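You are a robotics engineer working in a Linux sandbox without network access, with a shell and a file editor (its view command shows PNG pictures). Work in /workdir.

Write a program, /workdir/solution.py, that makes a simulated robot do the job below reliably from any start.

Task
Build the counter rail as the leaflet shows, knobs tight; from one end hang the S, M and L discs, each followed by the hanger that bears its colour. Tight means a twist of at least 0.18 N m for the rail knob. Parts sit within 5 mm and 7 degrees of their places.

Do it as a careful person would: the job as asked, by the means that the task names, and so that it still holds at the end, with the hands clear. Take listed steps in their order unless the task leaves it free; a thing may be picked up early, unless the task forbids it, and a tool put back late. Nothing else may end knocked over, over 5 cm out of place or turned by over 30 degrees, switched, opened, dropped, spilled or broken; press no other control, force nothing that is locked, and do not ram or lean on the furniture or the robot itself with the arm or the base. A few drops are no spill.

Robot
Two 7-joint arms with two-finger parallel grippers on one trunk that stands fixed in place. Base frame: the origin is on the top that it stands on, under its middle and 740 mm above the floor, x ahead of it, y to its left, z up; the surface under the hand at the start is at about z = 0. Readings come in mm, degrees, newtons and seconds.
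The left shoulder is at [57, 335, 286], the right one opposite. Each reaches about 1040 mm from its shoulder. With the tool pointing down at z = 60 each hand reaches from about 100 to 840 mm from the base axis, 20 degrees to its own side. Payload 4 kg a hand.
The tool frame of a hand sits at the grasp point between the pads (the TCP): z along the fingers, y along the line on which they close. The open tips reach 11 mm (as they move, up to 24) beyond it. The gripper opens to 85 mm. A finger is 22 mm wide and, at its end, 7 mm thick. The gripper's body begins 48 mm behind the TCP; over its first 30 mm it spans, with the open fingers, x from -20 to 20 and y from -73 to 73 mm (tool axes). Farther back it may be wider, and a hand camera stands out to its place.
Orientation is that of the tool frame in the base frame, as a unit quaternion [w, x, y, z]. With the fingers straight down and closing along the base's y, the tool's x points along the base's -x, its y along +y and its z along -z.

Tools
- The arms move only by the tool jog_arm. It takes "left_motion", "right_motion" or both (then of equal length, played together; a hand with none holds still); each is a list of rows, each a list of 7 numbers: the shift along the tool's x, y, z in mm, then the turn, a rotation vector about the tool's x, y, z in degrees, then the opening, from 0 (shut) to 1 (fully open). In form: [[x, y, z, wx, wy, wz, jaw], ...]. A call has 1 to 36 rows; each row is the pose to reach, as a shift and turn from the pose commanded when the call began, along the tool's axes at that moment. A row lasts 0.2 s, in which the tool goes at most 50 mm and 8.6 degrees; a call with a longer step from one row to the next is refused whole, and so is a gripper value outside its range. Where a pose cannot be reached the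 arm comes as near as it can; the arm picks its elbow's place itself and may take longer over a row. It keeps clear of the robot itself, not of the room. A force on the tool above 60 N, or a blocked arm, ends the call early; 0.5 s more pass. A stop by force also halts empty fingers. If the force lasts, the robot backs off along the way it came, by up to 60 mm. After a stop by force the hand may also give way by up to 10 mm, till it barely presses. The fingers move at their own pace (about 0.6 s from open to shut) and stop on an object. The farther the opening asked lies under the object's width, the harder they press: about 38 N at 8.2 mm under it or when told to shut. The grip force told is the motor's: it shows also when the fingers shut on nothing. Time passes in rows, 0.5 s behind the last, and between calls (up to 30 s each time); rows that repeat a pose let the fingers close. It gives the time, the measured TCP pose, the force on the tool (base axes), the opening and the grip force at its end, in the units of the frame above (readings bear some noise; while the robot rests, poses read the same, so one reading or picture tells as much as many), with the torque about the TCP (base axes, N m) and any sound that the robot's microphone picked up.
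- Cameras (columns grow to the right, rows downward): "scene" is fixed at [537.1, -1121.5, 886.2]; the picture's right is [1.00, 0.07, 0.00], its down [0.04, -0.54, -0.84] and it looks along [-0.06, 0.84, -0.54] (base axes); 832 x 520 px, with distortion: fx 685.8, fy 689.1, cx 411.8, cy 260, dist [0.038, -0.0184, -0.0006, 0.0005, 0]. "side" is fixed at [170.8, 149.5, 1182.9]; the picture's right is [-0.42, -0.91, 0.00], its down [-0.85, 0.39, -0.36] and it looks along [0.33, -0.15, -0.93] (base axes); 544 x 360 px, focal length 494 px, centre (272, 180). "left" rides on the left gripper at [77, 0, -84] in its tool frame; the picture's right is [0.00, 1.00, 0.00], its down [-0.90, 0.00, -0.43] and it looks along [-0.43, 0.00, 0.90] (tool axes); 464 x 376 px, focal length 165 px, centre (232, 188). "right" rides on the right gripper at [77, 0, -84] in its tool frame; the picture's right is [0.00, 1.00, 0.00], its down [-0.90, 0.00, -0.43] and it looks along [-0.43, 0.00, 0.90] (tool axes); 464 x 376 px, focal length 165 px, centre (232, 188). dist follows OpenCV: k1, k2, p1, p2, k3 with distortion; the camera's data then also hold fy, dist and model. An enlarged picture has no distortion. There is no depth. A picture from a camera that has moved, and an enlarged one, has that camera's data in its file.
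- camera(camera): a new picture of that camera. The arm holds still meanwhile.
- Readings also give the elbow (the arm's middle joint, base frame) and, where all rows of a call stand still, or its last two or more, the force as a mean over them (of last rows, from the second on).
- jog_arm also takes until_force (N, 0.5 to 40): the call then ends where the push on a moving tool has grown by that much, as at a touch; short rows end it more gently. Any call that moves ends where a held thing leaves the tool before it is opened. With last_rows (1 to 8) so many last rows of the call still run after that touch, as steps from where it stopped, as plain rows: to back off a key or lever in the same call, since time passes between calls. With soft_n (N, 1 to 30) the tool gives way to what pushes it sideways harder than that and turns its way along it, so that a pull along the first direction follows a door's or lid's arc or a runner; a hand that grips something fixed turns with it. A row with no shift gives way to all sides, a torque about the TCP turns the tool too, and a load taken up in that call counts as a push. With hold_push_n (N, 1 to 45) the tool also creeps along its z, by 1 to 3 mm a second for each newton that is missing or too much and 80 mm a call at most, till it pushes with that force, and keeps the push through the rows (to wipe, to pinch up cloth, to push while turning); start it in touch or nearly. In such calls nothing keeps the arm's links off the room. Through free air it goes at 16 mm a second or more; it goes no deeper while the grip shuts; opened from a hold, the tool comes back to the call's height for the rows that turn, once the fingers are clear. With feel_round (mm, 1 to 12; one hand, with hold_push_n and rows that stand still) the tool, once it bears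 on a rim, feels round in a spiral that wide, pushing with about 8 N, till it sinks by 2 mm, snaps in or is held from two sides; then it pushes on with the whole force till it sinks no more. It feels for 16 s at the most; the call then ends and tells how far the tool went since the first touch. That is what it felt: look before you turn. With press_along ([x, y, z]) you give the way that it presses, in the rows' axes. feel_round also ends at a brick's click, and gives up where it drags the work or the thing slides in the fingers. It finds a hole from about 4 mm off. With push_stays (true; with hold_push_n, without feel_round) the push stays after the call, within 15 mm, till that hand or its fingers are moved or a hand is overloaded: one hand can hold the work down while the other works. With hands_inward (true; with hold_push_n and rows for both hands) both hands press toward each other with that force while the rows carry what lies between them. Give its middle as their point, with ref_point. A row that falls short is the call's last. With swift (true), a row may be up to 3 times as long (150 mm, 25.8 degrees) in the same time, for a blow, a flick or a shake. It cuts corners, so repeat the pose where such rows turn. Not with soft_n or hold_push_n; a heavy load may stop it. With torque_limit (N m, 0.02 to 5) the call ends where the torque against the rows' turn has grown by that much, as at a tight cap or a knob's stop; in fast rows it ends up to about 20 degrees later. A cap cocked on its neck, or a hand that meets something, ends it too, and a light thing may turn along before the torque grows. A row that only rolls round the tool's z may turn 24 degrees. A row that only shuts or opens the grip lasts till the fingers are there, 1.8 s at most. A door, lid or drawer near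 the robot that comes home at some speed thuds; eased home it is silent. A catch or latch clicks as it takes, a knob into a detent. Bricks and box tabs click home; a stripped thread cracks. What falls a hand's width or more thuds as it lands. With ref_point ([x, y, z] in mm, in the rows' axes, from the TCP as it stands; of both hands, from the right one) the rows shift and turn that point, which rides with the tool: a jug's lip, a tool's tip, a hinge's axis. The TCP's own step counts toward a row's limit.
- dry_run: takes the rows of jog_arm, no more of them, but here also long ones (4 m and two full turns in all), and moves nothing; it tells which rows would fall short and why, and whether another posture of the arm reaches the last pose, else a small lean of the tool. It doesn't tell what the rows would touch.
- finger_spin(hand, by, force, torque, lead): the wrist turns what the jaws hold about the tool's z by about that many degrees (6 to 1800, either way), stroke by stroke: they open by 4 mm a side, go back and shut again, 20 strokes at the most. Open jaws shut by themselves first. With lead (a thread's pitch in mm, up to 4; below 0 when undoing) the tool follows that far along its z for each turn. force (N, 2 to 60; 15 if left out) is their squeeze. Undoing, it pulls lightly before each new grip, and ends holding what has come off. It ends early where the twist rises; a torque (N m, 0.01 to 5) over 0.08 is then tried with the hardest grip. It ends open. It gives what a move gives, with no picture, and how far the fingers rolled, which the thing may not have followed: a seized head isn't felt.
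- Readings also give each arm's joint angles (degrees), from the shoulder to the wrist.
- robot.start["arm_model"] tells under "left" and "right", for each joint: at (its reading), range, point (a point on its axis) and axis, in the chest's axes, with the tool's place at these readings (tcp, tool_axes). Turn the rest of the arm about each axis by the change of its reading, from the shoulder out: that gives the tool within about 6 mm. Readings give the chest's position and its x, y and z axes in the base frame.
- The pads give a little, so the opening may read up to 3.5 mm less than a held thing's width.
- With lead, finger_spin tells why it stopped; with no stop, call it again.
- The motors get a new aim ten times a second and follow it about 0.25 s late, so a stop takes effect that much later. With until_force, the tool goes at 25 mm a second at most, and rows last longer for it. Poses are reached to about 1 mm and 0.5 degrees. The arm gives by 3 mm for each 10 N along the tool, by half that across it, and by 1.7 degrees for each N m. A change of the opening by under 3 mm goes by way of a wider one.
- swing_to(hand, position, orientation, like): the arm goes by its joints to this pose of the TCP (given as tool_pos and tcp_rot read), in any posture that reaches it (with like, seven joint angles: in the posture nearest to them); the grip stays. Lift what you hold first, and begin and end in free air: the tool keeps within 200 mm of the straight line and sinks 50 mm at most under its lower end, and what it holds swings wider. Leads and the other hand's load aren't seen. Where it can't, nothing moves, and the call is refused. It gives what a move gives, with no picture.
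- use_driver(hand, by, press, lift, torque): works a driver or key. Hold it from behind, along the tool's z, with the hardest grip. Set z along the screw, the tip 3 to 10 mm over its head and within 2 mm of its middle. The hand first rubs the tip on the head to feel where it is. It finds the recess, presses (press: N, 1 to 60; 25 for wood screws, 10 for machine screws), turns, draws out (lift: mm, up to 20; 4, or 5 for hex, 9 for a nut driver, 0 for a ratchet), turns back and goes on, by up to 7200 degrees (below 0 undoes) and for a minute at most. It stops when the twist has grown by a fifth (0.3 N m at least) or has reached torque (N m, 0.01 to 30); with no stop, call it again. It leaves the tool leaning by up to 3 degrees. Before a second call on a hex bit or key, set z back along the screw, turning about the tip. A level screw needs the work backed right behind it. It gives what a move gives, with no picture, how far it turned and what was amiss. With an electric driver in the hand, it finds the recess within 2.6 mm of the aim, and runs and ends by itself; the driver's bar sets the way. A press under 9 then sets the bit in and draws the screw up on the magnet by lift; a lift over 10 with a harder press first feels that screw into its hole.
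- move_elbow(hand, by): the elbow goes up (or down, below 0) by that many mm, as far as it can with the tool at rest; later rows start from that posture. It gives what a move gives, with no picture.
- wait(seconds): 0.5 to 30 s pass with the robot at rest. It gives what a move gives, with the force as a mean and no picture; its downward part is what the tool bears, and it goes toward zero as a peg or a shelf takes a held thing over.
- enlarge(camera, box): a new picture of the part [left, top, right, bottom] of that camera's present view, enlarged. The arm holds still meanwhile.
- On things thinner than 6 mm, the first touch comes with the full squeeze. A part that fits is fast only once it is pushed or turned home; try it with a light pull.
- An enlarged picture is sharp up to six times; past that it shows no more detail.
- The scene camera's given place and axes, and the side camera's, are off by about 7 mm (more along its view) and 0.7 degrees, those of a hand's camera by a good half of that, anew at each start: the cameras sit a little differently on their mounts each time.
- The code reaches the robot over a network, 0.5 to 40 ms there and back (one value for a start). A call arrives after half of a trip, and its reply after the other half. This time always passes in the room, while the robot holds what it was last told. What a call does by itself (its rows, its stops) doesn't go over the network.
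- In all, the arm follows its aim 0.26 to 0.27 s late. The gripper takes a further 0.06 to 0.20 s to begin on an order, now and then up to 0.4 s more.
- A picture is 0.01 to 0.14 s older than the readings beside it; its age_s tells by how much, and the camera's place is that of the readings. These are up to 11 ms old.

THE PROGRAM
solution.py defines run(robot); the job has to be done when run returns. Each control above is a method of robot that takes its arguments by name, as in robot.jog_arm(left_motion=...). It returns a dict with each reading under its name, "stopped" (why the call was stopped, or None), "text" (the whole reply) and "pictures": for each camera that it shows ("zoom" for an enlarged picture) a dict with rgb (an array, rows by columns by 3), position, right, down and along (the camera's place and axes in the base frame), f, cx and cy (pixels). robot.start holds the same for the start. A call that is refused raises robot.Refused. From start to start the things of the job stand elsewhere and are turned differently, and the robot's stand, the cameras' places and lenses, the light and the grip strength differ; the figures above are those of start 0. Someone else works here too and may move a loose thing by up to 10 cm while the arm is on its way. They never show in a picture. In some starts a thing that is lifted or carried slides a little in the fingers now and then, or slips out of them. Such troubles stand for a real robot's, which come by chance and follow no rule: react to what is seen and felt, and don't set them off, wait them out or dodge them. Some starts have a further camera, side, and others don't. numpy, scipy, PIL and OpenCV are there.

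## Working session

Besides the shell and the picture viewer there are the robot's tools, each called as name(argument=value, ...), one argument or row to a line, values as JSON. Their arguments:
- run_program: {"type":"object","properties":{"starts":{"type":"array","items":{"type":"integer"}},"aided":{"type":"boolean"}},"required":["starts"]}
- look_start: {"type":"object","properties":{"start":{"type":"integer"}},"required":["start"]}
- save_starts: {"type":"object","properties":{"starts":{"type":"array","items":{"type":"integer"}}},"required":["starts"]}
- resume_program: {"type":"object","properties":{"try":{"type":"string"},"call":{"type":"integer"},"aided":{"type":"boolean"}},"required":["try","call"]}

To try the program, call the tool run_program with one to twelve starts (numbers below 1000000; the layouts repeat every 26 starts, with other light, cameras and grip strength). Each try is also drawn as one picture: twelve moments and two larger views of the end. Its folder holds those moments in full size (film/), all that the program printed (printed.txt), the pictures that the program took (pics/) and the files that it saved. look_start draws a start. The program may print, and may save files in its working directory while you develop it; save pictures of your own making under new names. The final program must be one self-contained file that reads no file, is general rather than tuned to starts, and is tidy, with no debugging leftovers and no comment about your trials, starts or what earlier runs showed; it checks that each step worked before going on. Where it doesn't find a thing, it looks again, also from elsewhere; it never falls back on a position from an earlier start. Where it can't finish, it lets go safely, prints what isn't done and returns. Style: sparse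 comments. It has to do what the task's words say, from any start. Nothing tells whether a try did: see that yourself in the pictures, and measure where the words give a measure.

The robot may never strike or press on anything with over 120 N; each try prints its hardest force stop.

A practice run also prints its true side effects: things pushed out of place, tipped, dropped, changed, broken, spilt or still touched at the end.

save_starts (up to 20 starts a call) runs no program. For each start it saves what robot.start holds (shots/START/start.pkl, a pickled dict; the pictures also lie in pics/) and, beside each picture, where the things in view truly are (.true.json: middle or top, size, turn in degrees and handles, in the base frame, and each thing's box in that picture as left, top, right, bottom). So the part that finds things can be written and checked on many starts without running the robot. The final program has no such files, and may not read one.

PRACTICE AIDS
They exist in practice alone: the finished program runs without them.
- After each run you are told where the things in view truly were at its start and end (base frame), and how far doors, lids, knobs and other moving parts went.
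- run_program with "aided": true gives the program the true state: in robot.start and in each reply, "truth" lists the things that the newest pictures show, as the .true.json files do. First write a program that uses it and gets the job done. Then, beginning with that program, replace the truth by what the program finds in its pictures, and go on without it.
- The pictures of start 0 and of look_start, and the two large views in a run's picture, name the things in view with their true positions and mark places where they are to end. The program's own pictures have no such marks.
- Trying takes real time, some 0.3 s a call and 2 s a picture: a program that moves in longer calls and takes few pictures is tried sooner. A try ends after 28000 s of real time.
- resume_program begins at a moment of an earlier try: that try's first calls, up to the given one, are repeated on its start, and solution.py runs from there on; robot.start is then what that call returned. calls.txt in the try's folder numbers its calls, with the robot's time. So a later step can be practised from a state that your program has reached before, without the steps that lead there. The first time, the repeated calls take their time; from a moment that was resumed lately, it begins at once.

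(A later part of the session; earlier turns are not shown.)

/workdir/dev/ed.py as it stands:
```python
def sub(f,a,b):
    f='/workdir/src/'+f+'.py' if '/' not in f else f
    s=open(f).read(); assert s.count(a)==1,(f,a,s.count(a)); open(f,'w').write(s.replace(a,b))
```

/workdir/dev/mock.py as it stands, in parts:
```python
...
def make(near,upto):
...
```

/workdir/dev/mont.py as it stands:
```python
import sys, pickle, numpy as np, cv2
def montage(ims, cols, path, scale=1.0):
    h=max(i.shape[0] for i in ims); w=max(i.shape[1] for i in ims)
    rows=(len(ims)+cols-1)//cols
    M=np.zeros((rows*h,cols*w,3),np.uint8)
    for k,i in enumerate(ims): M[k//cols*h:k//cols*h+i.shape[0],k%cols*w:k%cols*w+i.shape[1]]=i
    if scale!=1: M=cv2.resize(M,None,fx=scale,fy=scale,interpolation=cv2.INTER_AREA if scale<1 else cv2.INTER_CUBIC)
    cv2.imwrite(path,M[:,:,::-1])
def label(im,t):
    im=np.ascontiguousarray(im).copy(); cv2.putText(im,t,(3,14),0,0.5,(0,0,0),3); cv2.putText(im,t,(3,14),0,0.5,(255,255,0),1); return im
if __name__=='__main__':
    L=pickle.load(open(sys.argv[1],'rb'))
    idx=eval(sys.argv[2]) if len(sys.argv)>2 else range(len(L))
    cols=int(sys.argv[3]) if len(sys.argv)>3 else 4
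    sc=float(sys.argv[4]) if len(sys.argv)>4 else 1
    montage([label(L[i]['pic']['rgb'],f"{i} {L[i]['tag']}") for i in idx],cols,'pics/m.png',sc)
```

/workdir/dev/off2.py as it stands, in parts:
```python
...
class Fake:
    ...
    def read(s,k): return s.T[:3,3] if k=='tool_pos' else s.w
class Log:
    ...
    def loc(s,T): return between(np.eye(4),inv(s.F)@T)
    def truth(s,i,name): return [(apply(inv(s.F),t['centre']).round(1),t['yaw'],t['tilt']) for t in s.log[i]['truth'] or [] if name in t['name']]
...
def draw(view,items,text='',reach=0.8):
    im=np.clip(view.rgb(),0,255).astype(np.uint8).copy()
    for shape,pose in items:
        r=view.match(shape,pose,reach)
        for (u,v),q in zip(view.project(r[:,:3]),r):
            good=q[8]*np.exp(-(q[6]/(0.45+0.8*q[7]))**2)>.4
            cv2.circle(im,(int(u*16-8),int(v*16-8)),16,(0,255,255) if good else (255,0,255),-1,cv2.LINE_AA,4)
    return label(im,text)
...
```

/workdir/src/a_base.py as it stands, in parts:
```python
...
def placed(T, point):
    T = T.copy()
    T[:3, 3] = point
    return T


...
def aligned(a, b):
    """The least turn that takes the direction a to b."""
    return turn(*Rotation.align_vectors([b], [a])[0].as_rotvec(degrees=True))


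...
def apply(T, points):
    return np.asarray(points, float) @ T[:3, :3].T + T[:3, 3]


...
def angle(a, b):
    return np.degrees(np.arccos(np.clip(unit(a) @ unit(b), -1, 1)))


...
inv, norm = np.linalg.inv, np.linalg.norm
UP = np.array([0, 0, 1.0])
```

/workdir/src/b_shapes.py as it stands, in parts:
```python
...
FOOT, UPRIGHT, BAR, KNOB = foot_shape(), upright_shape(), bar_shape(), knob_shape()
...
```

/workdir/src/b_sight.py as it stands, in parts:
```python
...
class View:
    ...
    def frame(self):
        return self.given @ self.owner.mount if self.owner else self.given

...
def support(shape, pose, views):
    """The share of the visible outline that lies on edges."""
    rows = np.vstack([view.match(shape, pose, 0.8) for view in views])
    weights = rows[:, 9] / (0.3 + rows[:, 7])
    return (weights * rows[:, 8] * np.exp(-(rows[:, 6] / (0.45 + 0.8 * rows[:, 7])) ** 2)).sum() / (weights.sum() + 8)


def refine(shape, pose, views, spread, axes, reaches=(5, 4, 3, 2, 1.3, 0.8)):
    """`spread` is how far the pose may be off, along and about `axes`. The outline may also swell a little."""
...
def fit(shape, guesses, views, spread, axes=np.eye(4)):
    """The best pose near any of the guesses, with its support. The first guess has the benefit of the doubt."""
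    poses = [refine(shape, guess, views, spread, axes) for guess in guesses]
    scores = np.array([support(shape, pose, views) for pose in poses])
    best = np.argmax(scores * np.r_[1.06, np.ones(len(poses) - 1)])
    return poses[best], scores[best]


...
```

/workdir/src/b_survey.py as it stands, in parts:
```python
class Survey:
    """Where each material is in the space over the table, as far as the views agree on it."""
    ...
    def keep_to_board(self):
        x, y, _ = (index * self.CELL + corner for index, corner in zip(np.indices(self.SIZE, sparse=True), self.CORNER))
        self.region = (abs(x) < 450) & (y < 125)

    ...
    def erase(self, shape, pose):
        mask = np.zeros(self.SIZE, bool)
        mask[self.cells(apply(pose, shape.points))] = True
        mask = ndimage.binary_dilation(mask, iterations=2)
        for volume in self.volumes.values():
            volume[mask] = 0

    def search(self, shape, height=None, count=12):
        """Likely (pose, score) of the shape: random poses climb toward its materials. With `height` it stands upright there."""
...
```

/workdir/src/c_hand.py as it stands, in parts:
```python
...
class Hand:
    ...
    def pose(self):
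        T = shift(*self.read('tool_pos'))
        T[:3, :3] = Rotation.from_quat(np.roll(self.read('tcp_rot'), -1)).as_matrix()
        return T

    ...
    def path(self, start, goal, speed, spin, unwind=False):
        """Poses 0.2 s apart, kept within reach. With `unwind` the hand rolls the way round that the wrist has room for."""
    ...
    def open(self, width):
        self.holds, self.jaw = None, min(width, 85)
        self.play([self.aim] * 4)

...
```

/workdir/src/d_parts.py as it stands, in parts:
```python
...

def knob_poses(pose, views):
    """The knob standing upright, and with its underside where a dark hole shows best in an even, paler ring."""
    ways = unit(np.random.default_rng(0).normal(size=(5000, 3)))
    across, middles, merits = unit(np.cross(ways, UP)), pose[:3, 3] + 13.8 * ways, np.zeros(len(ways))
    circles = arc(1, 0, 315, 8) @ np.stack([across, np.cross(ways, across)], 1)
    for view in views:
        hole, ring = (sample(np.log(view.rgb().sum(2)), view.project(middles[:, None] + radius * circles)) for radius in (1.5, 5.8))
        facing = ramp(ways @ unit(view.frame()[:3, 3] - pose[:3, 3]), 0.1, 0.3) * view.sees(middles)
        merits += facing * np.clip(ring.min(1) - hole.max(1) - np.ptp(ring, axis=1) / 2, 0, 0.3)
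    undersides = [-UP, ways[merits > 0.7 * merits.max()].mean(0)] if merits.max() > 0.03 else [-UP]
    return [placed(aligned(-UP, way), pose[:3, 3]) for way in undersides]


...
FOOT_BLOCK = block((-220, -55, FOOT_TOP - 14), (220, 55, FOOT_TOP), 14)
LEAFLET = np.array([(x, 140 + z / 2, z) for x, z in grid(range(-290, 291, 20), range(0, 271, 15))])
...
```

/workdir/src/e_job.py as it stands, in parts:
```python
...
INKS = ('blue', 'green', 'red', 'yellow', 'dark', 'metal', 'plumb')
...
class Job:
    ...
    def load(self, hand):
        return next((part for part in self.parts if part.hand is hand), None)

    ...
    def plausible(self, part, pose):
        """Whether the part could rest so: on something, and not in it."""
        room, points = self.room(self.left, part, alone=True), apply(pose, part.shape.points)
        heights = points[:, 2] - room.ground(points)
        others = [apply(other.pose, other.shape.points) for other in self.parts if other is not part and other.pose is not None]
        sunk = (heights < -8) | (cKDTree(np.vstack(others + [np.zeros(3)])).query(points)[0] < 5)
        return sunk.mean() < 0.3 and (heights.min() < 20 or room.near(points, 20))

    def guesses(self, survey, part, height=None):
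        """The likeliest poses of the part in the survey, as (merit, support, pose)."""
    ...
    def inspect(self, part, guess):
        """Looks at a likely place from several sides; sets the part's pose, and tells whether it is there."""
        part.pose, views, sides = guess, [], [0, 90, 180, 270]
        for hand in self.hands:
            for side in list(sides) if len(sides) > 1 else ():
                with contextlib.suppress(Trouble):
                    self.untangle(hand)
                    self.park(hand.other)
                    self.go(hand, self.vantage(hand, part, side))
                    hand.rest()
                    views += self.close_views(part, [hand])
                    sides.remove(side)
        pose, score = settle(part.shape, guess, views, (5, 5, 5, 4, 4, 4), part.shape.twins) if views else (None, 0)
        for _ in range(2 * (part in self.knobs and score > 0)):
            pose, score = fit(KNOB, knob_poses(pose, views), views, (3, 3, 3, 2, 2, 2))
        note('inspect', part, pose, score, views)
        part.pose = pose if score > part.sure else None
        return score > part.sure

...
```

```bash
cd /workdir; cat src/b_sight.py src/b_survey.py; cat dev/off2.py dev/rs.py; cat dev/show.py | head -40; grep -v '^$' runs/034_start29/printed.txt | sed -E 's/ +/ /g' | cut -c1-170 | sed -n 38,66p
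```

```text
# Sight

TINTS = {'blue': (-0.5, -0.5, 1), 'green': (-0.7, 1, -0.3), 'red': (1, -0.7, -0.3), 'yellow': (0.4, 0.6, -1), 'dark': (-1, -0.5, 0)}


def ramp(value, zero, one):
    return np.clip((value - zero) / (one - zero), 0, 1)


def sample(image, pixels):
    flat = np.clip(pixels - 0.5, -5, 5000).astype(np.float32)
    return cv2.remap(image, flat[..., 0], flat[..., 1], cv2.INTER_LINEAR, borderMode=cv2.BORDER_REPLICATE)


class View:
    """A picture with its camera, and with the hands as they stood."""

    def __init__(self, picture, hands, owner=None):
        self.f, self.centre = float(picture['f']), np.float32([picture['cx'], picture['cy']])
        self.picture, self.size, self.owner = picture['rgb'], picture['rgb'].shape[1::-1], owner
        self.given = shift(*picture['position'])
        self.given[:3, :3] = Rotation.from_matrix(np.c_[picture['right'], picture['down'], picture['along']]).as_matrix()
        if owner:
            self.given = placed(self.given @ inv(CAMERA), owner.read('tool_pos')) @ CAMERA
        self.blockers = [(inv(hand.pose()), gripper(hand.read('gripper_width'))[:-1 if hand is owner else None]) for hand in hands]

    def frame(self):
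        return self.given @ self.owner.mount if self.owner else self.given

    def rgb(self):
        return cv2.GaussianBlur(np.float32(self.picture), (0, 0), 0.7) * np.float32(self.owner.balance if self.owner else 1) + 4

    def project(self, points):
        to_camera = inv(self.frame()).astype(points.dtype)
        local = points @ to_camera[:3, :3].T + to_camera[:3, 3]
        return self.centre + self.f * local[..., :2] / np.maximum(local[..., 2:], 1)

    def sees(self, points):
        pixels = self.project(points)
        seen = ((pixels > 3) & (pixels < np.array(self.size) - 3)).all(-1)
        for to_tool, boxes in self.blockers:
            eye = apply(to_tool, self.frame()[:3, 3])
            ray = apply(to_tool, points[seen]) - eye + 1e-6
            t = (boxes[:, :, None] - eye) / ray
            enter, leave = t.min(1).max(-1), t.max(1).min(-1)
            seen[seen] = ~((enter < leave) & (leave > 0) & (enter < 1 - 4 / norm(ray, axis=1))).any(0)
        return seen

    def clear(self):
        """1 where the picture shows the room, 0 at its rim and on the hands."""
        rows, columns = np.mgrid[2:self.size[1]:4, 2:self.size[0]:4]
        rays = np.dstack([(np.dstack([columns, rows]) - self.centre) / self.f, np.ones(rows.shape)])
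        return cv2.resize(self.sees(apply(self.frame(), 2000 * rays)).astype(np.float32), self.size)

    def ink(self, name):
        """How much each pixel looks like that material, from 0 to 1."""
        rgb = self.rgb()
        r, g, b = cv2.split(rgb)
        hue, saturation, value = cv2.split(cv2.cvtColor(rgb, cv2.COLOR_RGB2HSV))
        hue, light = hue - 360 * (hue > 180), np.log(value * (1 - saturation))
        return {
            'blue': lambda: ramp(1 - np.maximum(r, g) / b, 0.08, 0.4),
            'green': lambda: ramp(1 - np.maximum(r, b) / g, 0.06, 0.4),
            'red': lambda: ramp(saturation, 0.5, 0.7) * ramp(abs(hue), 14, 8),
            'yellow': lambda: ramp(saturation, 0.55, 0.8) * ramp(abs(hue - 50), 20, 12),
            'wood': lambda: ramp(saturation, 0.15, 0.3) * ramp(abs(hue - 13), 17, 10),
            'dark': lambda: ramp(value / np.percentile(value, 85), 0.7, 0.35) * ramp(r - b, 55, 25),
            'metal': lambda: ramp(cv2.morphologyEx(light, cv2.MORPH_TOPHAT, np.ones((31, 31), np.uint8)), 0.15, 0.45) * ramp(saturation, 0.3, 0.15),
            'plumb': self.plumb,
        }[name]().astype(np.float32)

    def plumb(self):
        """Edges that could be upright lines."""
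        rows, columns = np.indices(self.size[::-1])
        x, y, z = self.frame()[2, :3]
        way, slope = unit(np.dstack([x * self.f - z * (columns - self.centre[0]), y * self.f - z * (rows - self.centre[1])])), self.slope('any')
        return ramp(abs(slope[..., 0] * way[..., 1] - slope[..., 1] * way[..., 0]) - 3 * abs((slope * way).sum(-1)), 0.03, 0.15)

    @functools.lru_cache(maxsize=44)
    def slope(self, name):
        """The gradient toward that material; for 'any', that of whichever of brightness and warmth changes most."""
        rgb, gate = self.rgb(), 1
        light = np.log(rgb + 10)
        if name == 'any':
            layers = [light[..., 0] * 5, light[..., 2] * 5, (light[..., 0] - light[..., 2]) * 9]
        elif name == 'bright':
            layers = [light.min(2) * 1.5]
        else:
            layers = [rgb @ np.float32(TINTS[name]) * float(3 / np.percentile(rgb, 85))]
            gate = cv2.dilate(self.ink(name), np.ones((7, 7), np.uint8))[..., None]
        slopes = np.array([np.stack(np.gradient(cv2.GaussianBlur(layer, (0, 0), 0.8))[::-1], -1) for layer in layers])
        return gate * np.take_along_axis(slopes, norm(slopes, axis=-1).argmax(0)[None, ..., None], 0)[0]

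    def match(self, shape, pose, reach):
        """Pairs the shape's outline with edges up to `reach` mm away. Rows: point, outward way, offset, pixel size,
        edge strength, length."""
        eye, rows = apply(inv(pose), self.frame()[:3, 3]), [np.zeros((0, 10))]
        for ink, edges in shape.skins:
            sight = eye - edges[:, :3]
            front1, front2 = (edges[:, 3:6] * sight).sum(1), (edges[:, 6:9] * sight).sum(1)
            keep = front1 * front2 < 0
            if ink == 'any':
                keep |= (front1 > 0) & (front2 > 0) & ((edges[:, 3:6] * edges[:, 6:9]).sum(1) < 0.8)
            keep[keep] = self.sees(apply(pose, edges[keep, :3])) & ~shape.hides(edges[keep, :3], eye)
            if not keep.any():
                continue
            edges, sight, front1, front2 = edges[keep], sight[keep], front1[keep, None], front2[keep, None]
            points = apply(pose, edges[:, :3])
            outward = unit((edges[:, 3:6] * front2 - edges[:, 6:9] * front1) * np.sign(front2 - front1)) @ pose[:3, :3].T
            pixels = self.project(points)
            step = self.project(points + 0.1 * outward) - pixels
            size, way = 0.1 / np.maximum(norm(step, axis=1), 1e-3), unit(step)
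            span = reach + 1.5 * size[:, None]
            offsets = np.linspace(-1, 1, int(np.clip(2.5 * np.median(span / size[:, None]), 9, 90))) * span
            slope = sample(self.slope(ink), pixels[:, None] + (offsets / size[:, None])[..., None] * way[:, None])
            across = -(slope * way[:, None]).sum(-1)
            aslant = abs(slope[..., 0] * way[:, None, 1] - slope[..., 1] * way[:, None, 0])
            strength = np.maximum((abs(across) if ink == 'any' else across) - 0.7 * aslant, 0)
            before, here, after = strength[:, :-2], strength[:, 1:-1], strength[:, 2:]
            peaks = (here >= before) * (here > after) * here / (here + 0.05)
            best = np.arange(len(points)), (peaks * np.exp(-(offsets[:, 1:-1] / span) ** 2)).argmax(1)
            fraction = (after - before)[best] / np.maximum(2 * (2 * here - before - after)[best], 1e-6)
            offset = offsets[:, 1:-1][best] + np.clip(fraction, -0.5, 0.5) * (offsets[:, 1] - offsets[:, 0])
            length = edges[:, 9] * norm(np.cross(unit(np.cross(edges[:, 3:6], edges[:, 6:9])), unit(sight)), axis=1)
            rows.append(np.c_[points, outward, offset, size, peaks[best], length])
        return np.vstack(rows)


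def equations(rows, origin):
    """What matched edges say about a step of the shape: (Jacobian, offsets, weights)."""
    jacobian = np.c_[rows[:, 3:6], np.radians(np.cross(rows[:, :3] - origin, rows[:, 3:6]))]
    return jacobian, rows[:, 6], rows[:, 8] ** 2 * rows[:, 9] / (0.3 + rows[:, 7]) ** 2 / 10


def solve(jacobian, offsets, weights, slack, spread, pull=0):
    """Robust least squares; `spread` is how far each unknown is expected to stray, `pull` where to."""
    step, stiffness = np.zeros(jacobian.shape[1]), 1 / np.asarray(spread, float) ** 2
    for _ in range(3):
        w = weights / (1 + ((offsets - jacobian @ step) / slack) ** 2)
        step = np.linalg.solve((jacobian.T * w) @ jacobian + np.diag(stiffness), jacobian.T @ (w * offsets) + stiffness * pull)
    return step


def support(shape, pose, views):
    """The share of the visible outline that lies on edges."""
    rows = np.vstack([view.match(shape, pose, 0.8) for view in views])
    weights = rows[:, 9] / (0.3 + rows[:, 7])
    return (weights * rows[:, 8] * np.exp(-(rows[:, 6] / (0.45 + 0.8 * rows[:, 7])) ** 2)).sum() / (weights.sum() + 8)


def refine(shape, pose, views, spread, axes, reaches=(5, 4, 3, 2, 1.3, 0.8)):
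    """`spread` is how far the pose may be off, along and about `axes`. The outline may also swell a little."""
    guess, basis = pose, np.kron(np.eye(2), axes[:3, :3])
    for reach in reaches:
        rows = np.vstack([view.match(shape, pose, reach) for view in views])
        jacobian, offsets, weights = equations(rows, pose[:3, 3])
        step = solve(np.c_[jacobian @ basis, np.ones(len(rows))], offsets, weights, reach / 2.5 + 0.4 * rows[:, 7],
                     [*spread, 0.15], np.r_[between(pose, guess) @ basis, 0])
        pose = nudged(pose, basis @ step[:6])
    return pose


def fit(shape, guesses, views, spread, axes=np.eye(4)):
    """The best pose near any of the guesses, with its support. The first guess has the benefit of the doubt."""
    poses = [refine(shape, guess, views, spread, axes) for guess in guesses]
    scores = np.array([support(shape, pose, views) for pose in poses])
    best = np.argmax(scores * np.r_[1.06, np.ones(len(poses) - 1)])
    return poses[best], scores[best]


def scattered(pose, spread, count, axes=np.eye(4)):
    """The pose, and guesses strewn round it."""
    steps = np.random.default_rng(0).normal(size=(count, 6)) * spread @ np.kron(np.eye(2), axes[:3, :3].T)
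    return [pose] + [nudged(pose, step) for step in steps]


def settle(shape, pose, views, spread, twins=()):
    """Fits a rough pose, trying its twins and then its surroundings for as long as that helps."""
    for _ in range(3):
        last = pose
        for choices in twins:
            pose, _ = fit(shape, [pose @ twin for twin in choices], views, spread)
        pose, score = fit(shape, scattered(pose, np.array(spread) / 1.5, 6), views, spread)
        if norm(pose[:3, 3] - last[:3, 3]) < 1.5:
            break
    return pose, score


def calibrate(hands, foot, views):
    """Finds the foot and how the hand cameras sit on their mounts, from views of the sockets."""
    poses = [fit(FOOT, [shift(x, y) @ foot for x, y, _ in grid((0, -14, -7, 7, 14), (0, -14, -7, 7, 14), [0])],
                 [view], (30, 30, 0.1, 0.01, 0.01, 0.01)) for view in views]
    views, poses = zip(*[(view, pose) for view, (pose, score) in zip(views, poses) if score > 0.4] or [((), ())])
    if any(sum(getattr(view, 'owner', None) is hand for view in views) < 4 for hand in hands):
        raise Trouble('the sockets were not seen often enough')
    seen_as = [inv(view.frame()) @ pose for view, pose in zip(views, poses)]
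    for reach in (8, 6, 4, 2, 1.3, 0.8, 0.8):
        blocks = []
        for view, relative in zip(views, seen_as):
            pose = view.frame() @ relative if reach > 3 else foot
            rows = view.match(FOOT, pose, min(reach, 2))
            points = apply(foot @ inv(pose), rows[:, :3])
            rows[:, 6] += ((rows[:, :3] - points) * rows[:, 3:6]).sum(1)
            jacobian, offsets, weights = equations(rows, foot[:3, 3])
            by_camera = -equations(rows, view.frame()[:3, 3])[0] @ np.kron(np.eye(2), view.frame()[:3, :3])
            blocks.append(np.c_[jacobian, *(by_camera * (view.owner is hand) for hand in hands), offsets, weights])
        system = np.vstack(blocks)
        pull = np.concatenate([np.zeros(6)] + [between(hand.mount, np.eye(4)) for hand in hands])
        step = solve(system[:, :-2], *system[:, -2:].T, reach if reach > 3 else reach / 2,
                     [30, 30, 5, 1e-4, 1e-4, 5] + [4, 4, 4, 0.6, 0.6, 0.6] * len(hands), pull)
        foot = nudged(foot, step[:6])
        for hand, own in zip(hands, step[6:].reshape(-1, 6)):
            hand.mount = hand.mount @ shift(*own[:3]) @ turn(*own[3:])
    if support(FOOT, foot, views) < 0.55:
        raise Trouble('the views of the sockets do not agree')
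    return foot


class Survey:
    """Where each material is in the space over the table, as far as the views agree on it."""
    CELL, SIZE, CORNER = 6, (210, 135, 44), (-630, -240, 0)

    def __init__(self, views, frame, inks):
        self.views, self.frame, self.region = views, frame @ shift(*self.CORNER), True
        floor = np.float32(apply(self.frame, grid(*map(range, self.SIZE[:2]), [0]) * self.CELL)).reshape(*self.SIZE[:2], 3)
        totals = np.zeros((len(inks) + 1, *self.SIZE), np.float32)
        for view in views:
            width, clear = 2 * int(view.f / 150 * (view.owner is not None)) + 1, view.clear()
            layers = np.dstack([cv2.dilate(view.ink(ink), np.ones((width, width), np.uint8)) * clear for ink in inks] + [clear])
            for level in range(self.SIZE[2]):
                totals[..., level] += sample(layers, view.project(floor + np.float32(UP * level * self.CELL))).transpose(2, 0, 1)
        totals[:-1] /= totals[-1] + 1.5
        self.volumes = dict(zip(inks, np.square(totals, out=totals)))
        for ink in {'metal', 'dark', 'plumb'} & set(inks):
            flanks = ((7, 7, 1), (1, 7, 7), (7, 1, 7))[:3 if ink == 'plumb' else 1]
            self.volumes[ink] -= np.max([ndimage.grey_opening(self.volumes[ink], size) for size in flanks], axis=0)

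    def keep_to_board(self):
        x, y, _ = (index * self.CELL + corner for index, corner in zip(np.indices(self.SIZE, sparse=True), self.CORNER))
        self.region = (abs(x) < 450) & (y < 125)

    def discount(self, earlier):
        """Leaves what is new since an earlier survey."""
        for ink, volume in self.volumes.items():
            np.maximum(volume - ndimage.maximum_filter(earlier.volumes[ink], 3), 0, out=volume)

    def cells(self, points):
        index = np.round(apply(inv(self.frame), points) / self.CELL).astype(int)
        return tuple(np.clip(index[..., k], 0, n - 1) for k, n in enumerate(self.SIZE))

    def erase(self, shape, pose):
        mask = np.zeros(self.SIZE, bool)
        mask[self.cells(apply(pose, shape.points))] = True
        mask = ndimage.binary_dilation(mask, iterations=2)
        for volume in self.volumes.values():
            volume[mask] = 0

    def search(self, shape, height=None, count=12):
        """Likely (pose, score) of the shape: random poses climb toward its materials. With `height` it stands upright there."""
        rng, n = np.random.default_rng(0), 2400
        ink, points, _ = shape.marks[0]
        weights = sum(self.volumes[ink] for ink, _, weight in shape.marks if weight > 0).astype(float) ** 3 * self.region + 1e-12
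        if height is not None:
            levels = np.arange(self.SIZE[2]) * self.CELL - height
            weights *= (levels > points[:, 2].min() - 5) & (levels < points[:, 2].max() + 5)
        seeds = np.unravel_index(rng.choice(weights.size, n, p=weights.ravel() / weights.sum()), self.SIZE)
        pivots, spots = points[rng.integers(len(points), size=n)], apply(self.frame, np.transpose(seeds) * self.CELL)
        turnable, movable = np.ones((2, 3)) if height is None else (UP, 1 - UP)
        if height is not None:
            spots[:, 2] = self.frame[2, 3] + height + pivots[:, 2]
        turns = Rotation.from_quat(rng.normal(size=(n, 4)) * [*turnable, 1])

        def score(turns, spots):
            total = 0
            for ink, points, weight in shape.marks:
                world = (points - pivots[:, None]) @ turns.as_matrix().transpose(0, 2, 1) + spots[:, None]
                total += weight * (volumes[ink][self.cells(world)] * (world[..., 2] > self.frame[2, 3] - 4)).mean(1)
            return total

        for blur, keep in ((1.5, 900), (0.8, 500), (0.4, 500)):
            volumes = {ink: ndimage.gaussian_filter(self.volumes[ink], blur) for ink, _, _ in shape.marks}
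            scores = score(turns, spots)
            for _ in range(40):
                jolt = rng.normal(size=(2, *spots.shape)) * blur * rng.uniform(0.1, 1, (2, len(spots), 1)) ** 2
                tried = Rotation.from_rotvec(0.4 * jolt[0] * turnable) * turns, spots + 10 * jolt[1] * movable
                better = np.maximum(scores, score(*tried))
                won, scores = (better > scores)[:, None], better
                turns, spots = Rotation.from_quat(np.where(won, tried[0].as_quat(), turns.as_quat())), np.where(won, tried[1], spots)
            best = np.argsort(-scores)[:keep]
            turns, spots, pivots, scores = turns[best], spots[best], pivots[best], scores[best]
        found, middle = [], shape.points.mean(0)
        for rotation, spot, pivot, merit in zip(turns, spots, pivots, scores):
            pose = shift(*spot) @ turn(*rotation.as_rotvec(degrees=True)) @ shift(*-pivot)
            if len(found) < count and all(norm(apply(pose, middle) - apply(other, middle)) > 20 for other, _ in found):
                found.append((pose, merit))
        return found
import pickle, sys, time
sys.path.insert(0,'/workdir/dev')
from mont import montage,label
for _f in ('a_base','b_shapes','b_sight','b_survey','c_hand','d_parts','e_job'): exec(compile(open(f'/workdir/src/{_f}.py').read(),_f,'exec'))
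np.set_printoptions(suppress=True,precision=1,linewidth=220)
class Fake:
    def __init__(s,name): s.name=name; s.mount=np.eye(4); s.balance=np.ones(3); s.T=shift(0,0,3000); s.w=85.
    def pose(s): return s.T
    def read(s,k): return s.T[:3,3] if k=='tool_pos' else s.w
class Log:
        d=pickle.load(open(f'/workdir/runs/{path}/log.pkl','rb')); s.path,s.states=path,d.get('states'); s.log,s.notes,s.F=d['log'],d['notes'],d['foot']
        s.H={n:Fake(n) for n in('left','right')}
        for n,h in s.H.items(): h.mount,h.balance=d['mounts'][n]
    def __getitem__(s,i):
        e=s.log[i]
        for n,h in s.H.items(): h.T,h.w=e['tools'][n]
        pic=dict(e['pic'])
        if 'at' in e:
            f=open(f'/workdir/runs/{s.path}/pics.bin','rb'); f.seek(e['at']); pic['rgb']=pickle.load(f)
        return View(pic,list(s.H.values()),s.H.get(e['hand']))
    def loc(s,T): return between(np.eye(4),inv(s.F)@T)
    def truth(s,i,name): return [(apply(inv(s.F),t['centre']).round(1),t['yaw'],t['tilt']) for t in s.log[i]['truth'] or [] if name in t['name']]
SH={'upright':UPRIGHT,'bar':BAR,'knob':KNOB,**{c+' disc':disc_shape(c) for c in('yellow','green','red')},**{c+' hanger':hanger_shape(c,w) for c,w in(('yellow',107),('green',122),('red',137))}}
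def shape_of(name): return SH.get(name) or SH[name.split()[-1]]
def draw(view,items,text='',reach=0.8):
    im=np.clip(view.rgb(),0,255).astype(np.uint8).copy()
    for shape,pose in items:
        r=view.match(shape,pose,reach)
        for (u,v),q in zip(view.project(r[:,:3]),r):
            good=q[8]*np.exp(-(q[6]/(0.45+0.8*q[7]))**2)>.4
            cv2.circle(im,(int(u*16-8),int(v*16-8)),16,(0,255,255) if good else (255,0,255),-1,cv2.LINE_AA,4)
    return label(im,text)
def note(*a): pass
exec(open('/workdir/dev/mock.py').read().split("if __name__")[0].replace("Job.inspect=inspect",""))
def restore(G,st):
    j=make(0,0); j.foot=st['foot']; j.fixtures=st['fixtures']
    by={p.name:p for p in j.parts}
    for name,station,pose,held,hand,_ in st['parts']: by[name].pose=pose
    return j,by
def first(G):
    end=[n for w,_,_,n in G.notes if w=='seek'][0]
    idx=[i for i in range(end) if G.log[i]['pic']['f']<170 and G.log[i]['hand'] and G.log[i]['t']>5]
    S=Survey([G[k] for i in idx for k in(i,i+1)],G.F,INKS); S.erase(FOOT,G.F)
    for name,_,pose,*_ in G.states[0]['parts']:
        if pose is not None: S.erase(shape_of(name),pose)
    S.views=None; return S
def resurveys(G):
    i=[n for w,_,_,n in G.notes if w=='seek'][-1]; out=[]
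    while i<len(G.log)-23:
        if G.log[i]['hand']=='right' and all(G.log[i+2*k]['pic']['f']<170 for k in range(12)): out.append(i); i+=24
        else: i+=1
    return out
if __name__=='__main__':
  for run in sys.argv[1:]:
    G=Log(run); B=first(G); seen=set()
    for n in resurveys(G):
        st=[s for s in G.states if s['t']<=G.log[n]['t']][-1]; j,by=restore(G,st)
        lost=j.lost()
        if not lost or (lost[0].name,run) in seen: continue
        seen.add((lost[0].name,run)); p=lost[0]; t=time.time()
        S=Survey([G[k] for k in range(n,n+24)],G.F,INKS); S.discount(B); S.erase(FOOT,G.F)
        for q in j.parts:
            if q.pose is not None: S.erase(q.shape,q.pose)
        key={'yellow hanger':'small','green hanger':'medium','red hanger':'large'}.get(p.name, p.name.split()[0] if 'disc' in p.name else p.name.split()[-1])
        tr={tuple(np.round(np.array(x['centre'])/9)):x for e in G.log[n:n+24] for x in e['truth'] if key in x['name'] and ('disc' in x['name'])==('disc' in p.name)}
        tr=[x for x in tr.values() if not any(q.pose is not None and type(q) is type(p) and norm((apply(q.pose,(q.shape.points.min(0)+q.shape.points.max(0))/2)-x['centre']))<12 for q in j.parts)]
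        g=sorted(j.guesses(S,p,p.stowed)+j.guesses(S,p),key=lambda g:-g[0])
        mid=(p.shape.points.min(0)+p.shape.points.max(0))/2
        print(run[4:],n,p.name,[(apply(inv(G.F),x['centre']).round().tolist(),x['tilt']) for x in tr[:1]],'|',' '.join(f"{1000*m:.0f}/{s:.2f}/{norm(apply(T,mid)-tr[0]['centre']) if tr else -1:.0f}" for m,s,T in g[:4]),f'{time.time()-t:.0f}s',flush=True)
exec(open('/workdir/dev/off2.py').read())
G=Log(sys.argv[1]); idx=eval(sys.argv[2]); ims=[]
for i in idx:
    items=[(shape_of(n),r[0]) for w,n,r,_ in G.notes if w in('spot','feel') and r[0] is not None and i in r[2]]
    ims.append(draw(G[i],items[:1],str(i)))
montage(ims,int(sys.argv[3]) if len(sys.argv)>3 else 4,'pics/m.png',float(sys.argv[4]) if len(sys.argv)>4 else 0.75)
 261 put first knob [ 270. -100.1 24.8 -0.2 0.1 24.4] 8.00 68
 272 choose first knob left [ 269.9 -99.6 39.5 -159.4 83.6 -0.3] 27.60 0
 275 spot first knob [270. -99.4 24.4 0.2 0. 24.6] 0.76 pics 124-125
 279 spot first knob [269.7 -99.1 24.4 0.2 0. 24.6] 0.71 pics 126-126
 284 feel first knob [270.1 -99.9 54.8 0.2 0. 24.6] 0.69 pics 127-128 -0.60 27.50
 296 feel first knob [-190.2 -0.3 247.8 -0.1 -0.1 -131. ] 0.63 pics 129-130 -0.50 27.50
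 300 lower first knob [-190.4 -0.6 235.2 -0.1 -0.1 -131. ] 0 6.22
 369 spin first knob [-188.7 0.5 232. -0.1 -0.3 -121.2] strokes: 5
 441 spin first knob [-188.3 1.8 229.8 -1. -0.6 -121.4] strokes: 6
 476 spin first knob [-189.9 0.3 229.7 -0.2 0.3 22. ] stopped: the twist at the wrist rose to the torque asked for
 481 spot first knob [-189.8 -0. 229.2 0. -0.3 22. ] 0.62 pics 131-132
 481 choose second knob left [ 368.4 -121.3 38.8 143.2 -91.9 20.6] 27.60 2.56
 490 spot second knob [ 369.8 -125.1 24.2 -0.5 -0.1 114.7] 0.73 pics 133-134
 494 spot second knob [ 369.8 -124.8 24.1 -0.5 -0.1 114.7] 0.74 pics 135-135
 499 feel second knob [ 369.3 -125.6 55.7 -0.5 -0.1 114.7] 0.69 pics 136-137 -0.40 28.00
 499 put second knob [ 270.1 -100. 24.8 -0.2 -0. 114.8] 16.01 68
second knob: the part slipped in the fingers
 549 still yellow disc [385.5 -19.7 46.4 0.1 -0.2 -0.2] 0.58
 549 still green disc [275.1 -19.8 47.5 -0.7 0.3 179.8] 0.43
 549 still red disc [329.1 -19.8 47.4 1.7 0. 180. ] 0.42
 549 still yellow hanger [-332.7 -20. 138.9 -0. 1.1 -0. ] 0.58
 549 still green hanger [-387.9 -20. 138.8 0. 1.1 0. ] 0.62
 549 still red hanger [-278. -20. 139.1 -0.1 1. 0. ] 0.66
 549 guess second knob [ 369.8 -129.5 24. -59.1 22.6 128.2] 0.68
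 597 inspect second knob [ 370.7 -130.9 24.7 0.2 -0. -45. ] 0.35 pics 162-164
 597 guess second knob [ 369.6 -129.7 25.4 -0.1 -0.3 156. ] 0.63
 642 still yellow disc [385.4 -19.8 46.5 0.1 -0.2 -0.2] 0.61
 642 still green disc [275.2 -19.7 47.6 -0.8 0.3 179.9] 0.42
 642 still red disc [ 329. -19.8 47.9 -2. -0. -180. ] 0.42
```

```bash
cd /workdir; cat > /tmp/v.py <<'E'
exec(open('/workdir/dev/off2.py').read())
G=Log('034_start29')
P=[r[0] for w,n,r,_ in G.notes if w=='inspect'][0]
Q=[r[0] for w,n,r,_ in G.notes if w=='guess'][0]
ims=[draw(G[i],[(KNOB,P)],str(i)) for i in (162,163,164)]+[draw(G[i],[(KNOB,Q)],str(i)) for i in (162,163,164)]
montage(ims,3,'pics/m.png',0.8)
for i in (162,163,164): print(G.log[i]['hand'],support(KNOB,P,[G[i]]),support(KNOB,Q,[G[i]]),G.loc(G[i].frame()),G.truth(i,'knob'))
E
python /tmp/v.py
```

```text
left 0.2096960823381282 0.34800687306020517 [ 496.    -0.8  170.9   41.3 -127.5   -9.3] [(array([-189.6,    0.1,  228.8]), 115.0, 0), (array([ 369.7, -129.3,   24.8]), 67.0, 83)]
left 0.4886392007471454 0.5054504956031242 [280.  -38.1 211.9 112.8 113.4  25.2] [(array([-189.6,    0.1,  228.8]), 115.0, 0), (array([ 369.7, -129.3,   24.8]), 67.0, 83)]
left 0.32774963645525534 0.36048156126905223 [ 200.1 -172.3  171.6  -27.3  156.7   39.3] [(array([-189.6,    0.1,  228.8]), 115.0, 0), (array([ 369.7, -129.3,   24.8]), 67.0, 83)]
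```

View /workdir/pics/m.png

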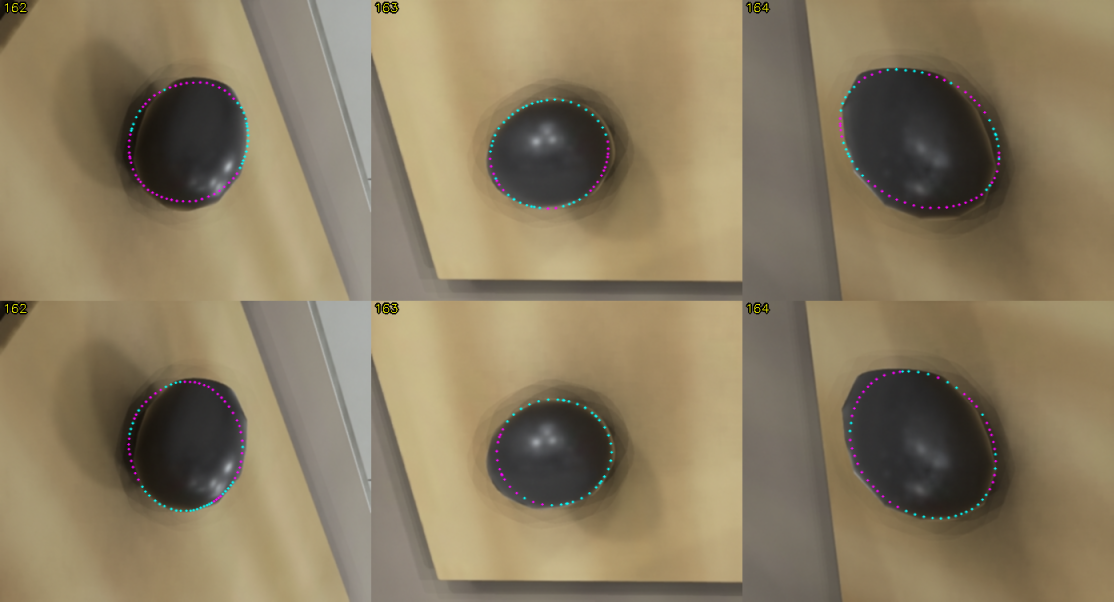

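```bash
cd /workdir; cat > /tmp/k.py <<'E'
exec(open('/workdir/dev/off2.py').read())
import glob,os
def sphere(n):
    k=np.arange(n)+.5; z=1-2*k/n; a=k*2.39996
    return np.c_[np.sqrt(1-z*z)*np.cos(a),np.sqrt(1-z*z)*np.sin(a),z]
for d in sorted(glob.glob('runs/0[23]*_start*')):
    if not os.path.exists(d+'/log.pkl') or not os.path.exists(d+'/pics.bin'): continue
    try: G=Log(d[5:])
    except Exception as e: continue
    c=0
    for w,n,r,_ in G.notes:
        if w=='inspect' and 'knob' in n and r[0] is not None and c<3:
            V=[G[i] for i in r[2]]; P=r[0]
            tr=[t for i in r[2] for t in G.truth(i,'knob') if norm(t[0]-G.loc(P)[:3])<8]
            if not tr: continue
            c+=1; t=time.time()
            A,sa=fit(KNOB,knob_poses(P,V),V,(3,3,3,2,2,2))
            cand=[refine(KNOB,placed(aligned(UP,w),P[:3,3]),V,(3,3,3,15,15,15),np.eye(4)) for w in sphere(24)]
            sc=np.array([support(KNOB,T,V) for T in cand]); o=np.argsort(-sc)
            print(d[5:],len(V),'truth',tr[0][2],tr[0][1],'| old',f'{angle(A[:3,2],UP):.0f} {sa:.2f}','| new',' '.join(f'{angle(cand[i][:3,2],UP):.0f}/{angle(cand[i][:3,2],A[:3,2]):.0f}/{sc[i]:.2f}' for i in o[:4]),f'{time.time()-t:.1f}s')
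E
python /tmp/k.py
```

```text
Traceback (most recent call last):
  File "/tmp/k.py", line 12, in <module>
    if w=='inspect' and 'knob' in n and r[0] is not None and c<3:
                        ^^^^^^^^^^^
TypeError: argument of type 'NoneType' is not iterable
```

```bash
cd /workdir; sed -i "s/if w=='inspect' and 'knob' in n and/if w=='inspect' and n and 'knob' in n and/" /tmp/k.py; python /tmp/k.py
```

```text
028_start11 4 truth 0 46.0 | old 0 0.67 | new 7/7/0.67 3/3/0.65 12/12/0.65 160/160/0.63 1.1s
034_start29 3 truth 83 67.0 | old 0 0.35 | new 78/78/0.70 102/102/0.65 73/73/0.64 94/94/0.59 0.9s
034_start29 3 truth 83 67.0 | old 0 0.37 | new 76/76/0.71 103/103/0.66 71/71/0.65 111/111/0.61 0.9s
034_start29 3 truth 83 67.0 | old 0 0.38 | new 77/78/0.71 103/103/0.65 73/73/0.65 94/94/0.60 0.9s
034_start33 4 truth 82 -94.0 | old 81 0.69 | new 80/2/0.69 86/8/0.66 77/11/0.65 73/10/0.62 1.1s
034_start33 4 truth 0 143.0 | old 0 0.63 | new 4/4/0.64 11/11/0.62 5/6/0.62 168/168/0.60 1.1s
```

```bash
cd /workdir; python - <<'E'
exec(open('dev/ed.py').read())
sub('d_parts','''def knob_poses(pose, views):
    """The knob standing upright, and with its underside where a dark hole shows best in an even, paler ring."""
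''','''def tilted_knob(pose, views):
    """The knob's pose and support. It is taken to stand upright, or to have its underside where a dark hole shows best
    in an even, paler ring, unless its outline speaks for another tilt."""
''')
sub('d_parts','''    return [placed(aligned(-UP, way), pose[:3, 3]) for way in undersides]
''','''    likely, other = (fit(KNOB, [placed(aligned(-UP, way), pose[:3, 3]) for way in choices], views, (3, 3, 3, tilt, tilt, tilt))
                     for choices, tilt in ((undersides, 2), (ways[:40], 15)))
    return other if other[1] > likely[1] + 0.06 else likely
''')
sub('e_job',"fit(KNOB, knob_poses(pose, views), views, (3, 3, 3, 2, 2, 2))","tilted_knob(pose, views)")
E
cat > /tmp/u.py <<'E'
exec(open('/workdir/dev/rs.py').read().split("if __name__")[0])
G=Log('034_start36')
end=[n for w,_,_,n in G.notes if w=='seek'][0]
idx=[i for i in range(end) if G.log[i]['pic']['f']<170 and G.log[i]['hand'] and G.log[i]['t']>5]
S=Survey([G[k] for i in idx for k in(i,i+1)],G.F,INKS); S.keep_to_board(); S.erase(FOOT,G.F)
j=make(0,0); j.foot=G.F; j.hangers=[]; j.fixtures=apply(G.F,np.vstack([FOOT_BLOCK,LEAFLET]))
for p in j.parts: p.pose=None
by={p.name:p for p in j.parts}; u=j.uprights[1]
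for w,n,r,_ in G.notes[:8]:
    if n==u.name: continue
    by[n].pose=r[0]; S.erase(by[n].shape,r[0])
    print(n,[(G.loc(T)[:3].round().tolist(),round(float(m),2)) for T,m in S.search(UPRIGHT,191)[:2]])
print([(G.loc(T).round().tolist(),round(m,3),round(s,2)) for m,s,T in j.guesses(S,u,191)])
T=G.notes[1][2][0]; print(j.plausible(u,T))
E
python /tmp/u.py
```

```text
Traceback (most recent call last):
  File "/tmp/u.py", line 1, in <module>
    exec(open('/workdir/dev/rs.py').read().split("if __name__")[0])
    ~~~~^^^^^^^^^^^^^^^^^^^^^^^^^^^^^^^^^^^^^^^^^^^^^^^^^^^^^^^^^^^
  File "<string>", line 1
    exec(open('/workdir/dev/mock.py').read().split("
                                                   ^
SyntaxError: unterminated string literal (detected at line 1)
```

```bash
cd /workdir; sed -i '1s/.*/__name__="x"; exec(open("\/workdir\/dev\/rs.py").read())/' /tmp/u.py; python /tmp/u.py
```

```text
first upright [([-198.0, 225.0, 191.0], 0.62), ([367.0, 79.0, 191.0], 0.48)]
bar [([-198.0, 222.0, 191.0], 0.61), ([-523.0, 69.0, 191.0], 0.51)]
first knob [([-197.0, 224.0, 191.0], 0.61), ([-523.0, 69.0, 191.0], 0.51)]
second knob [([-197.0, 223.0, 191.0], 0.61), ([-519.0, 66.0, 191.0], 0.53)]
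yellow disc [([-195.0, 223.0, 191.0], 0.61), ([-338.0, -21.0, 191.0], 0.47)]
green disc [([-196.0, 224.0, 191.0], 0.61), ([-338.0, -21.0, 191.0], 0.47)]
red disc [([-195.0, 221.0, 191.0], 0.63), ([-338.0, -21.0, 191.0], 0.47)]
[([-136.0, 187.0, 191.0, -1.0, -2.0, 96.0], np.float64(0.032), np.float64(0.27)), ([-207.0, 233.0, 191.0, -2.0, 2.0, 80.0], np.float64(0.033), np.float64(0.23)), ([-156.0, 201.0, 189.0, 2.0, -3.0, -90.0], np.float64(0.021), np.float64(0.23))]
True
```

```bash
cd /workdir; cat > /tmp/sc.py <<'E'
import pickle,glob,collections,numpy as np
D=collections.defaultdict(list)
for d in sorted(glob.glob('runs/028_*')+glob.glob('runs/030_*')+glob.glob('runs/034_*')):
    try: L=pickle.load(open(d+'/log.pkl','rb'))
    except: continue
    for w,n,r,_ in L['notes']:
        if w in('seek','spot','feel','inspect') and r[0] is not None:
            k=w+('1' if w=='spot' and len({L['log'][i]['hand'] for i in r[2]})==1 else '')
            D[n.split()[-1],k].append((round(float(r[1]),2),d[5:].replace('_start','/')))
for k in sorted(D):
    v=sorted(D[k]); print(k,len(v),'med',v[len(v)//2][0],' '.join(f'{a}({b})' for a,b in v[:6]))
E
python /tmp/sc.py
```

```text
('bar', 'feel') 56 med 0.69 0.63(028/20) 0.63(030/30) 0.63(030/38) 0.63(034/38) 0.64(028/23) 0.64(034/30)
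('bar', 'inspect') 11 med 0.7 0.34(030/32) 0.38(030/32) 0.5(030/28) 0.68(034/36) 0.7(030/30) 0.7(030/46)
('bar', 'seek') 26 med 0.63 0.57(034/36) 0.58(028/23) 0.59(030/26) 0.6(028/20) 0.6(030/30) 0.6(034/30)
('bar', 'spot') 55 med 0.7 0.33(030/28) 0.64(028/20) 0.65(034/38) 0.66(030/46) 0.67(028/20) 0.67(030/38)
('bar', 'spot1') 33 med 0.73 0.6(030/30) 0.62(034/30) 0.65(028/23) 0.68(030/28) 0.68(030/30) 0.69(034/46)
('disc', 'feel') 86 med 0.64 0.41(028/12) 0.47(028/12) 0.5(034/37) 0.53(028/12) 0.54(028/12) 0.55(028/12)
('disc', 'inspect') 2 med 0.61 0.61(034/46) 0.61(034/46)
('disc', 'seek') 78 med 0.46 0.41(030/30) 0.41(034/36) 0.42(030/38) 0.42(034/29) 0.42(034/30) 0.42(034/36)
('disc', 'spot') 86 med 0.62 0.43(028/12) 0.48(034/34) 0.53(034/33) 0.54(028/12) 0.54(028/23) 0.55(028/23)
('disc', 'spot1') 44 med 0.62 0.38(028/12) 0.42(028/12) 0.42(034/37) 0.44(034/46) 0.45(028/23) 0.46(034/46)
('hanger', 'feel') 132 med 0.66 0.55(034/34) 0.56(028/11) 0.56(034/34) 0.57(034/38) 0.59(028/12) 0.59(028/12)
('hanger', 'inspect') 2 med 0.7 0.63(028/23) 0.7(034/46)
('hanger', 'seek') 78 med 0.62 0.58(030/32) 0.58(034/30) 0.58(034/30) 0.59(028/23) 0.59(030/26) 0.59(030/30)
('hanger', 'spot') 90 med 0.69 0.52(034/38) 0.53(034/24) 0.55(034/30) 0.55(034/37) 0.56(034/24) 0.57(028/12)
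('hanger', 'spot1') 46 med 0.77 0.59(028/11) 0.64(028/12) 0.64(028/12) 0.64(028/23) 0.66(028/12) 0.67(028/12)
('knob', 'feel') 90 med 0.7 0.57(034/38) 0.6(028/20) 0.61(034/24) 0.61(034/34) 0.61(034/46) 0.62(028/12)
('knob', 'inspect') 16 med 0.37 0.33(034/29) 0.33(034/29) 0.35(034/29) 0.35(034/29) 0.37(034/29) 0.37(034/29)
('knob', 'seek') 52 med 0.73 0.62(030/30) 0.64(034/30) 0.66(028/23) 0.66(034/30) 0.67(030/38) 0.68(034/38)
('knob', 'spot') 91 med 0.75 0.62(034/29) 0.65(034/24) 0.65(034/33) 0.66(028/11) 0.68(034/24) 0.68(034/34)
('knob', 'spot1') 62 med 0.71 0.0(028/11) 0.57(028/23) 0.58(028/23) 0.61(034/30) 0.62(028/14) 0.62(034/30)
('upright', 'feel') 141 med 0.66 0.53(030/28) 0.55(030/28) 0.55(030/37) 0.56(030/37) 0.56(030/37) 0.57(030/37)
('upright', 'inspect') 44 med 0.35 0.21(030/26) 0.21(030/26) 0.23(030/26) 0.23(030/26) 0.24(034/36) 0.25(030/26)
('upright', 'seek') 52 med 0.59 0.53(034/36) 0.54(034/36) 0.55(028/20) 0.55(028/23) 0.55(028/23) 0.55(030/30)
('upright', 'spot') 119 med 0.7 0.25(030/26) 0.36(030/26) 0.38(030/26) 0.39(030/26) 0.63(030/29) 0.63(030/29)
('upright', 'spot1') 68 med 0.78 0.43(030/29) 0.5(030/29) 0.65(030/29) 0.68(030/29) 0.68(030/30) 0.71(030/37)
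```

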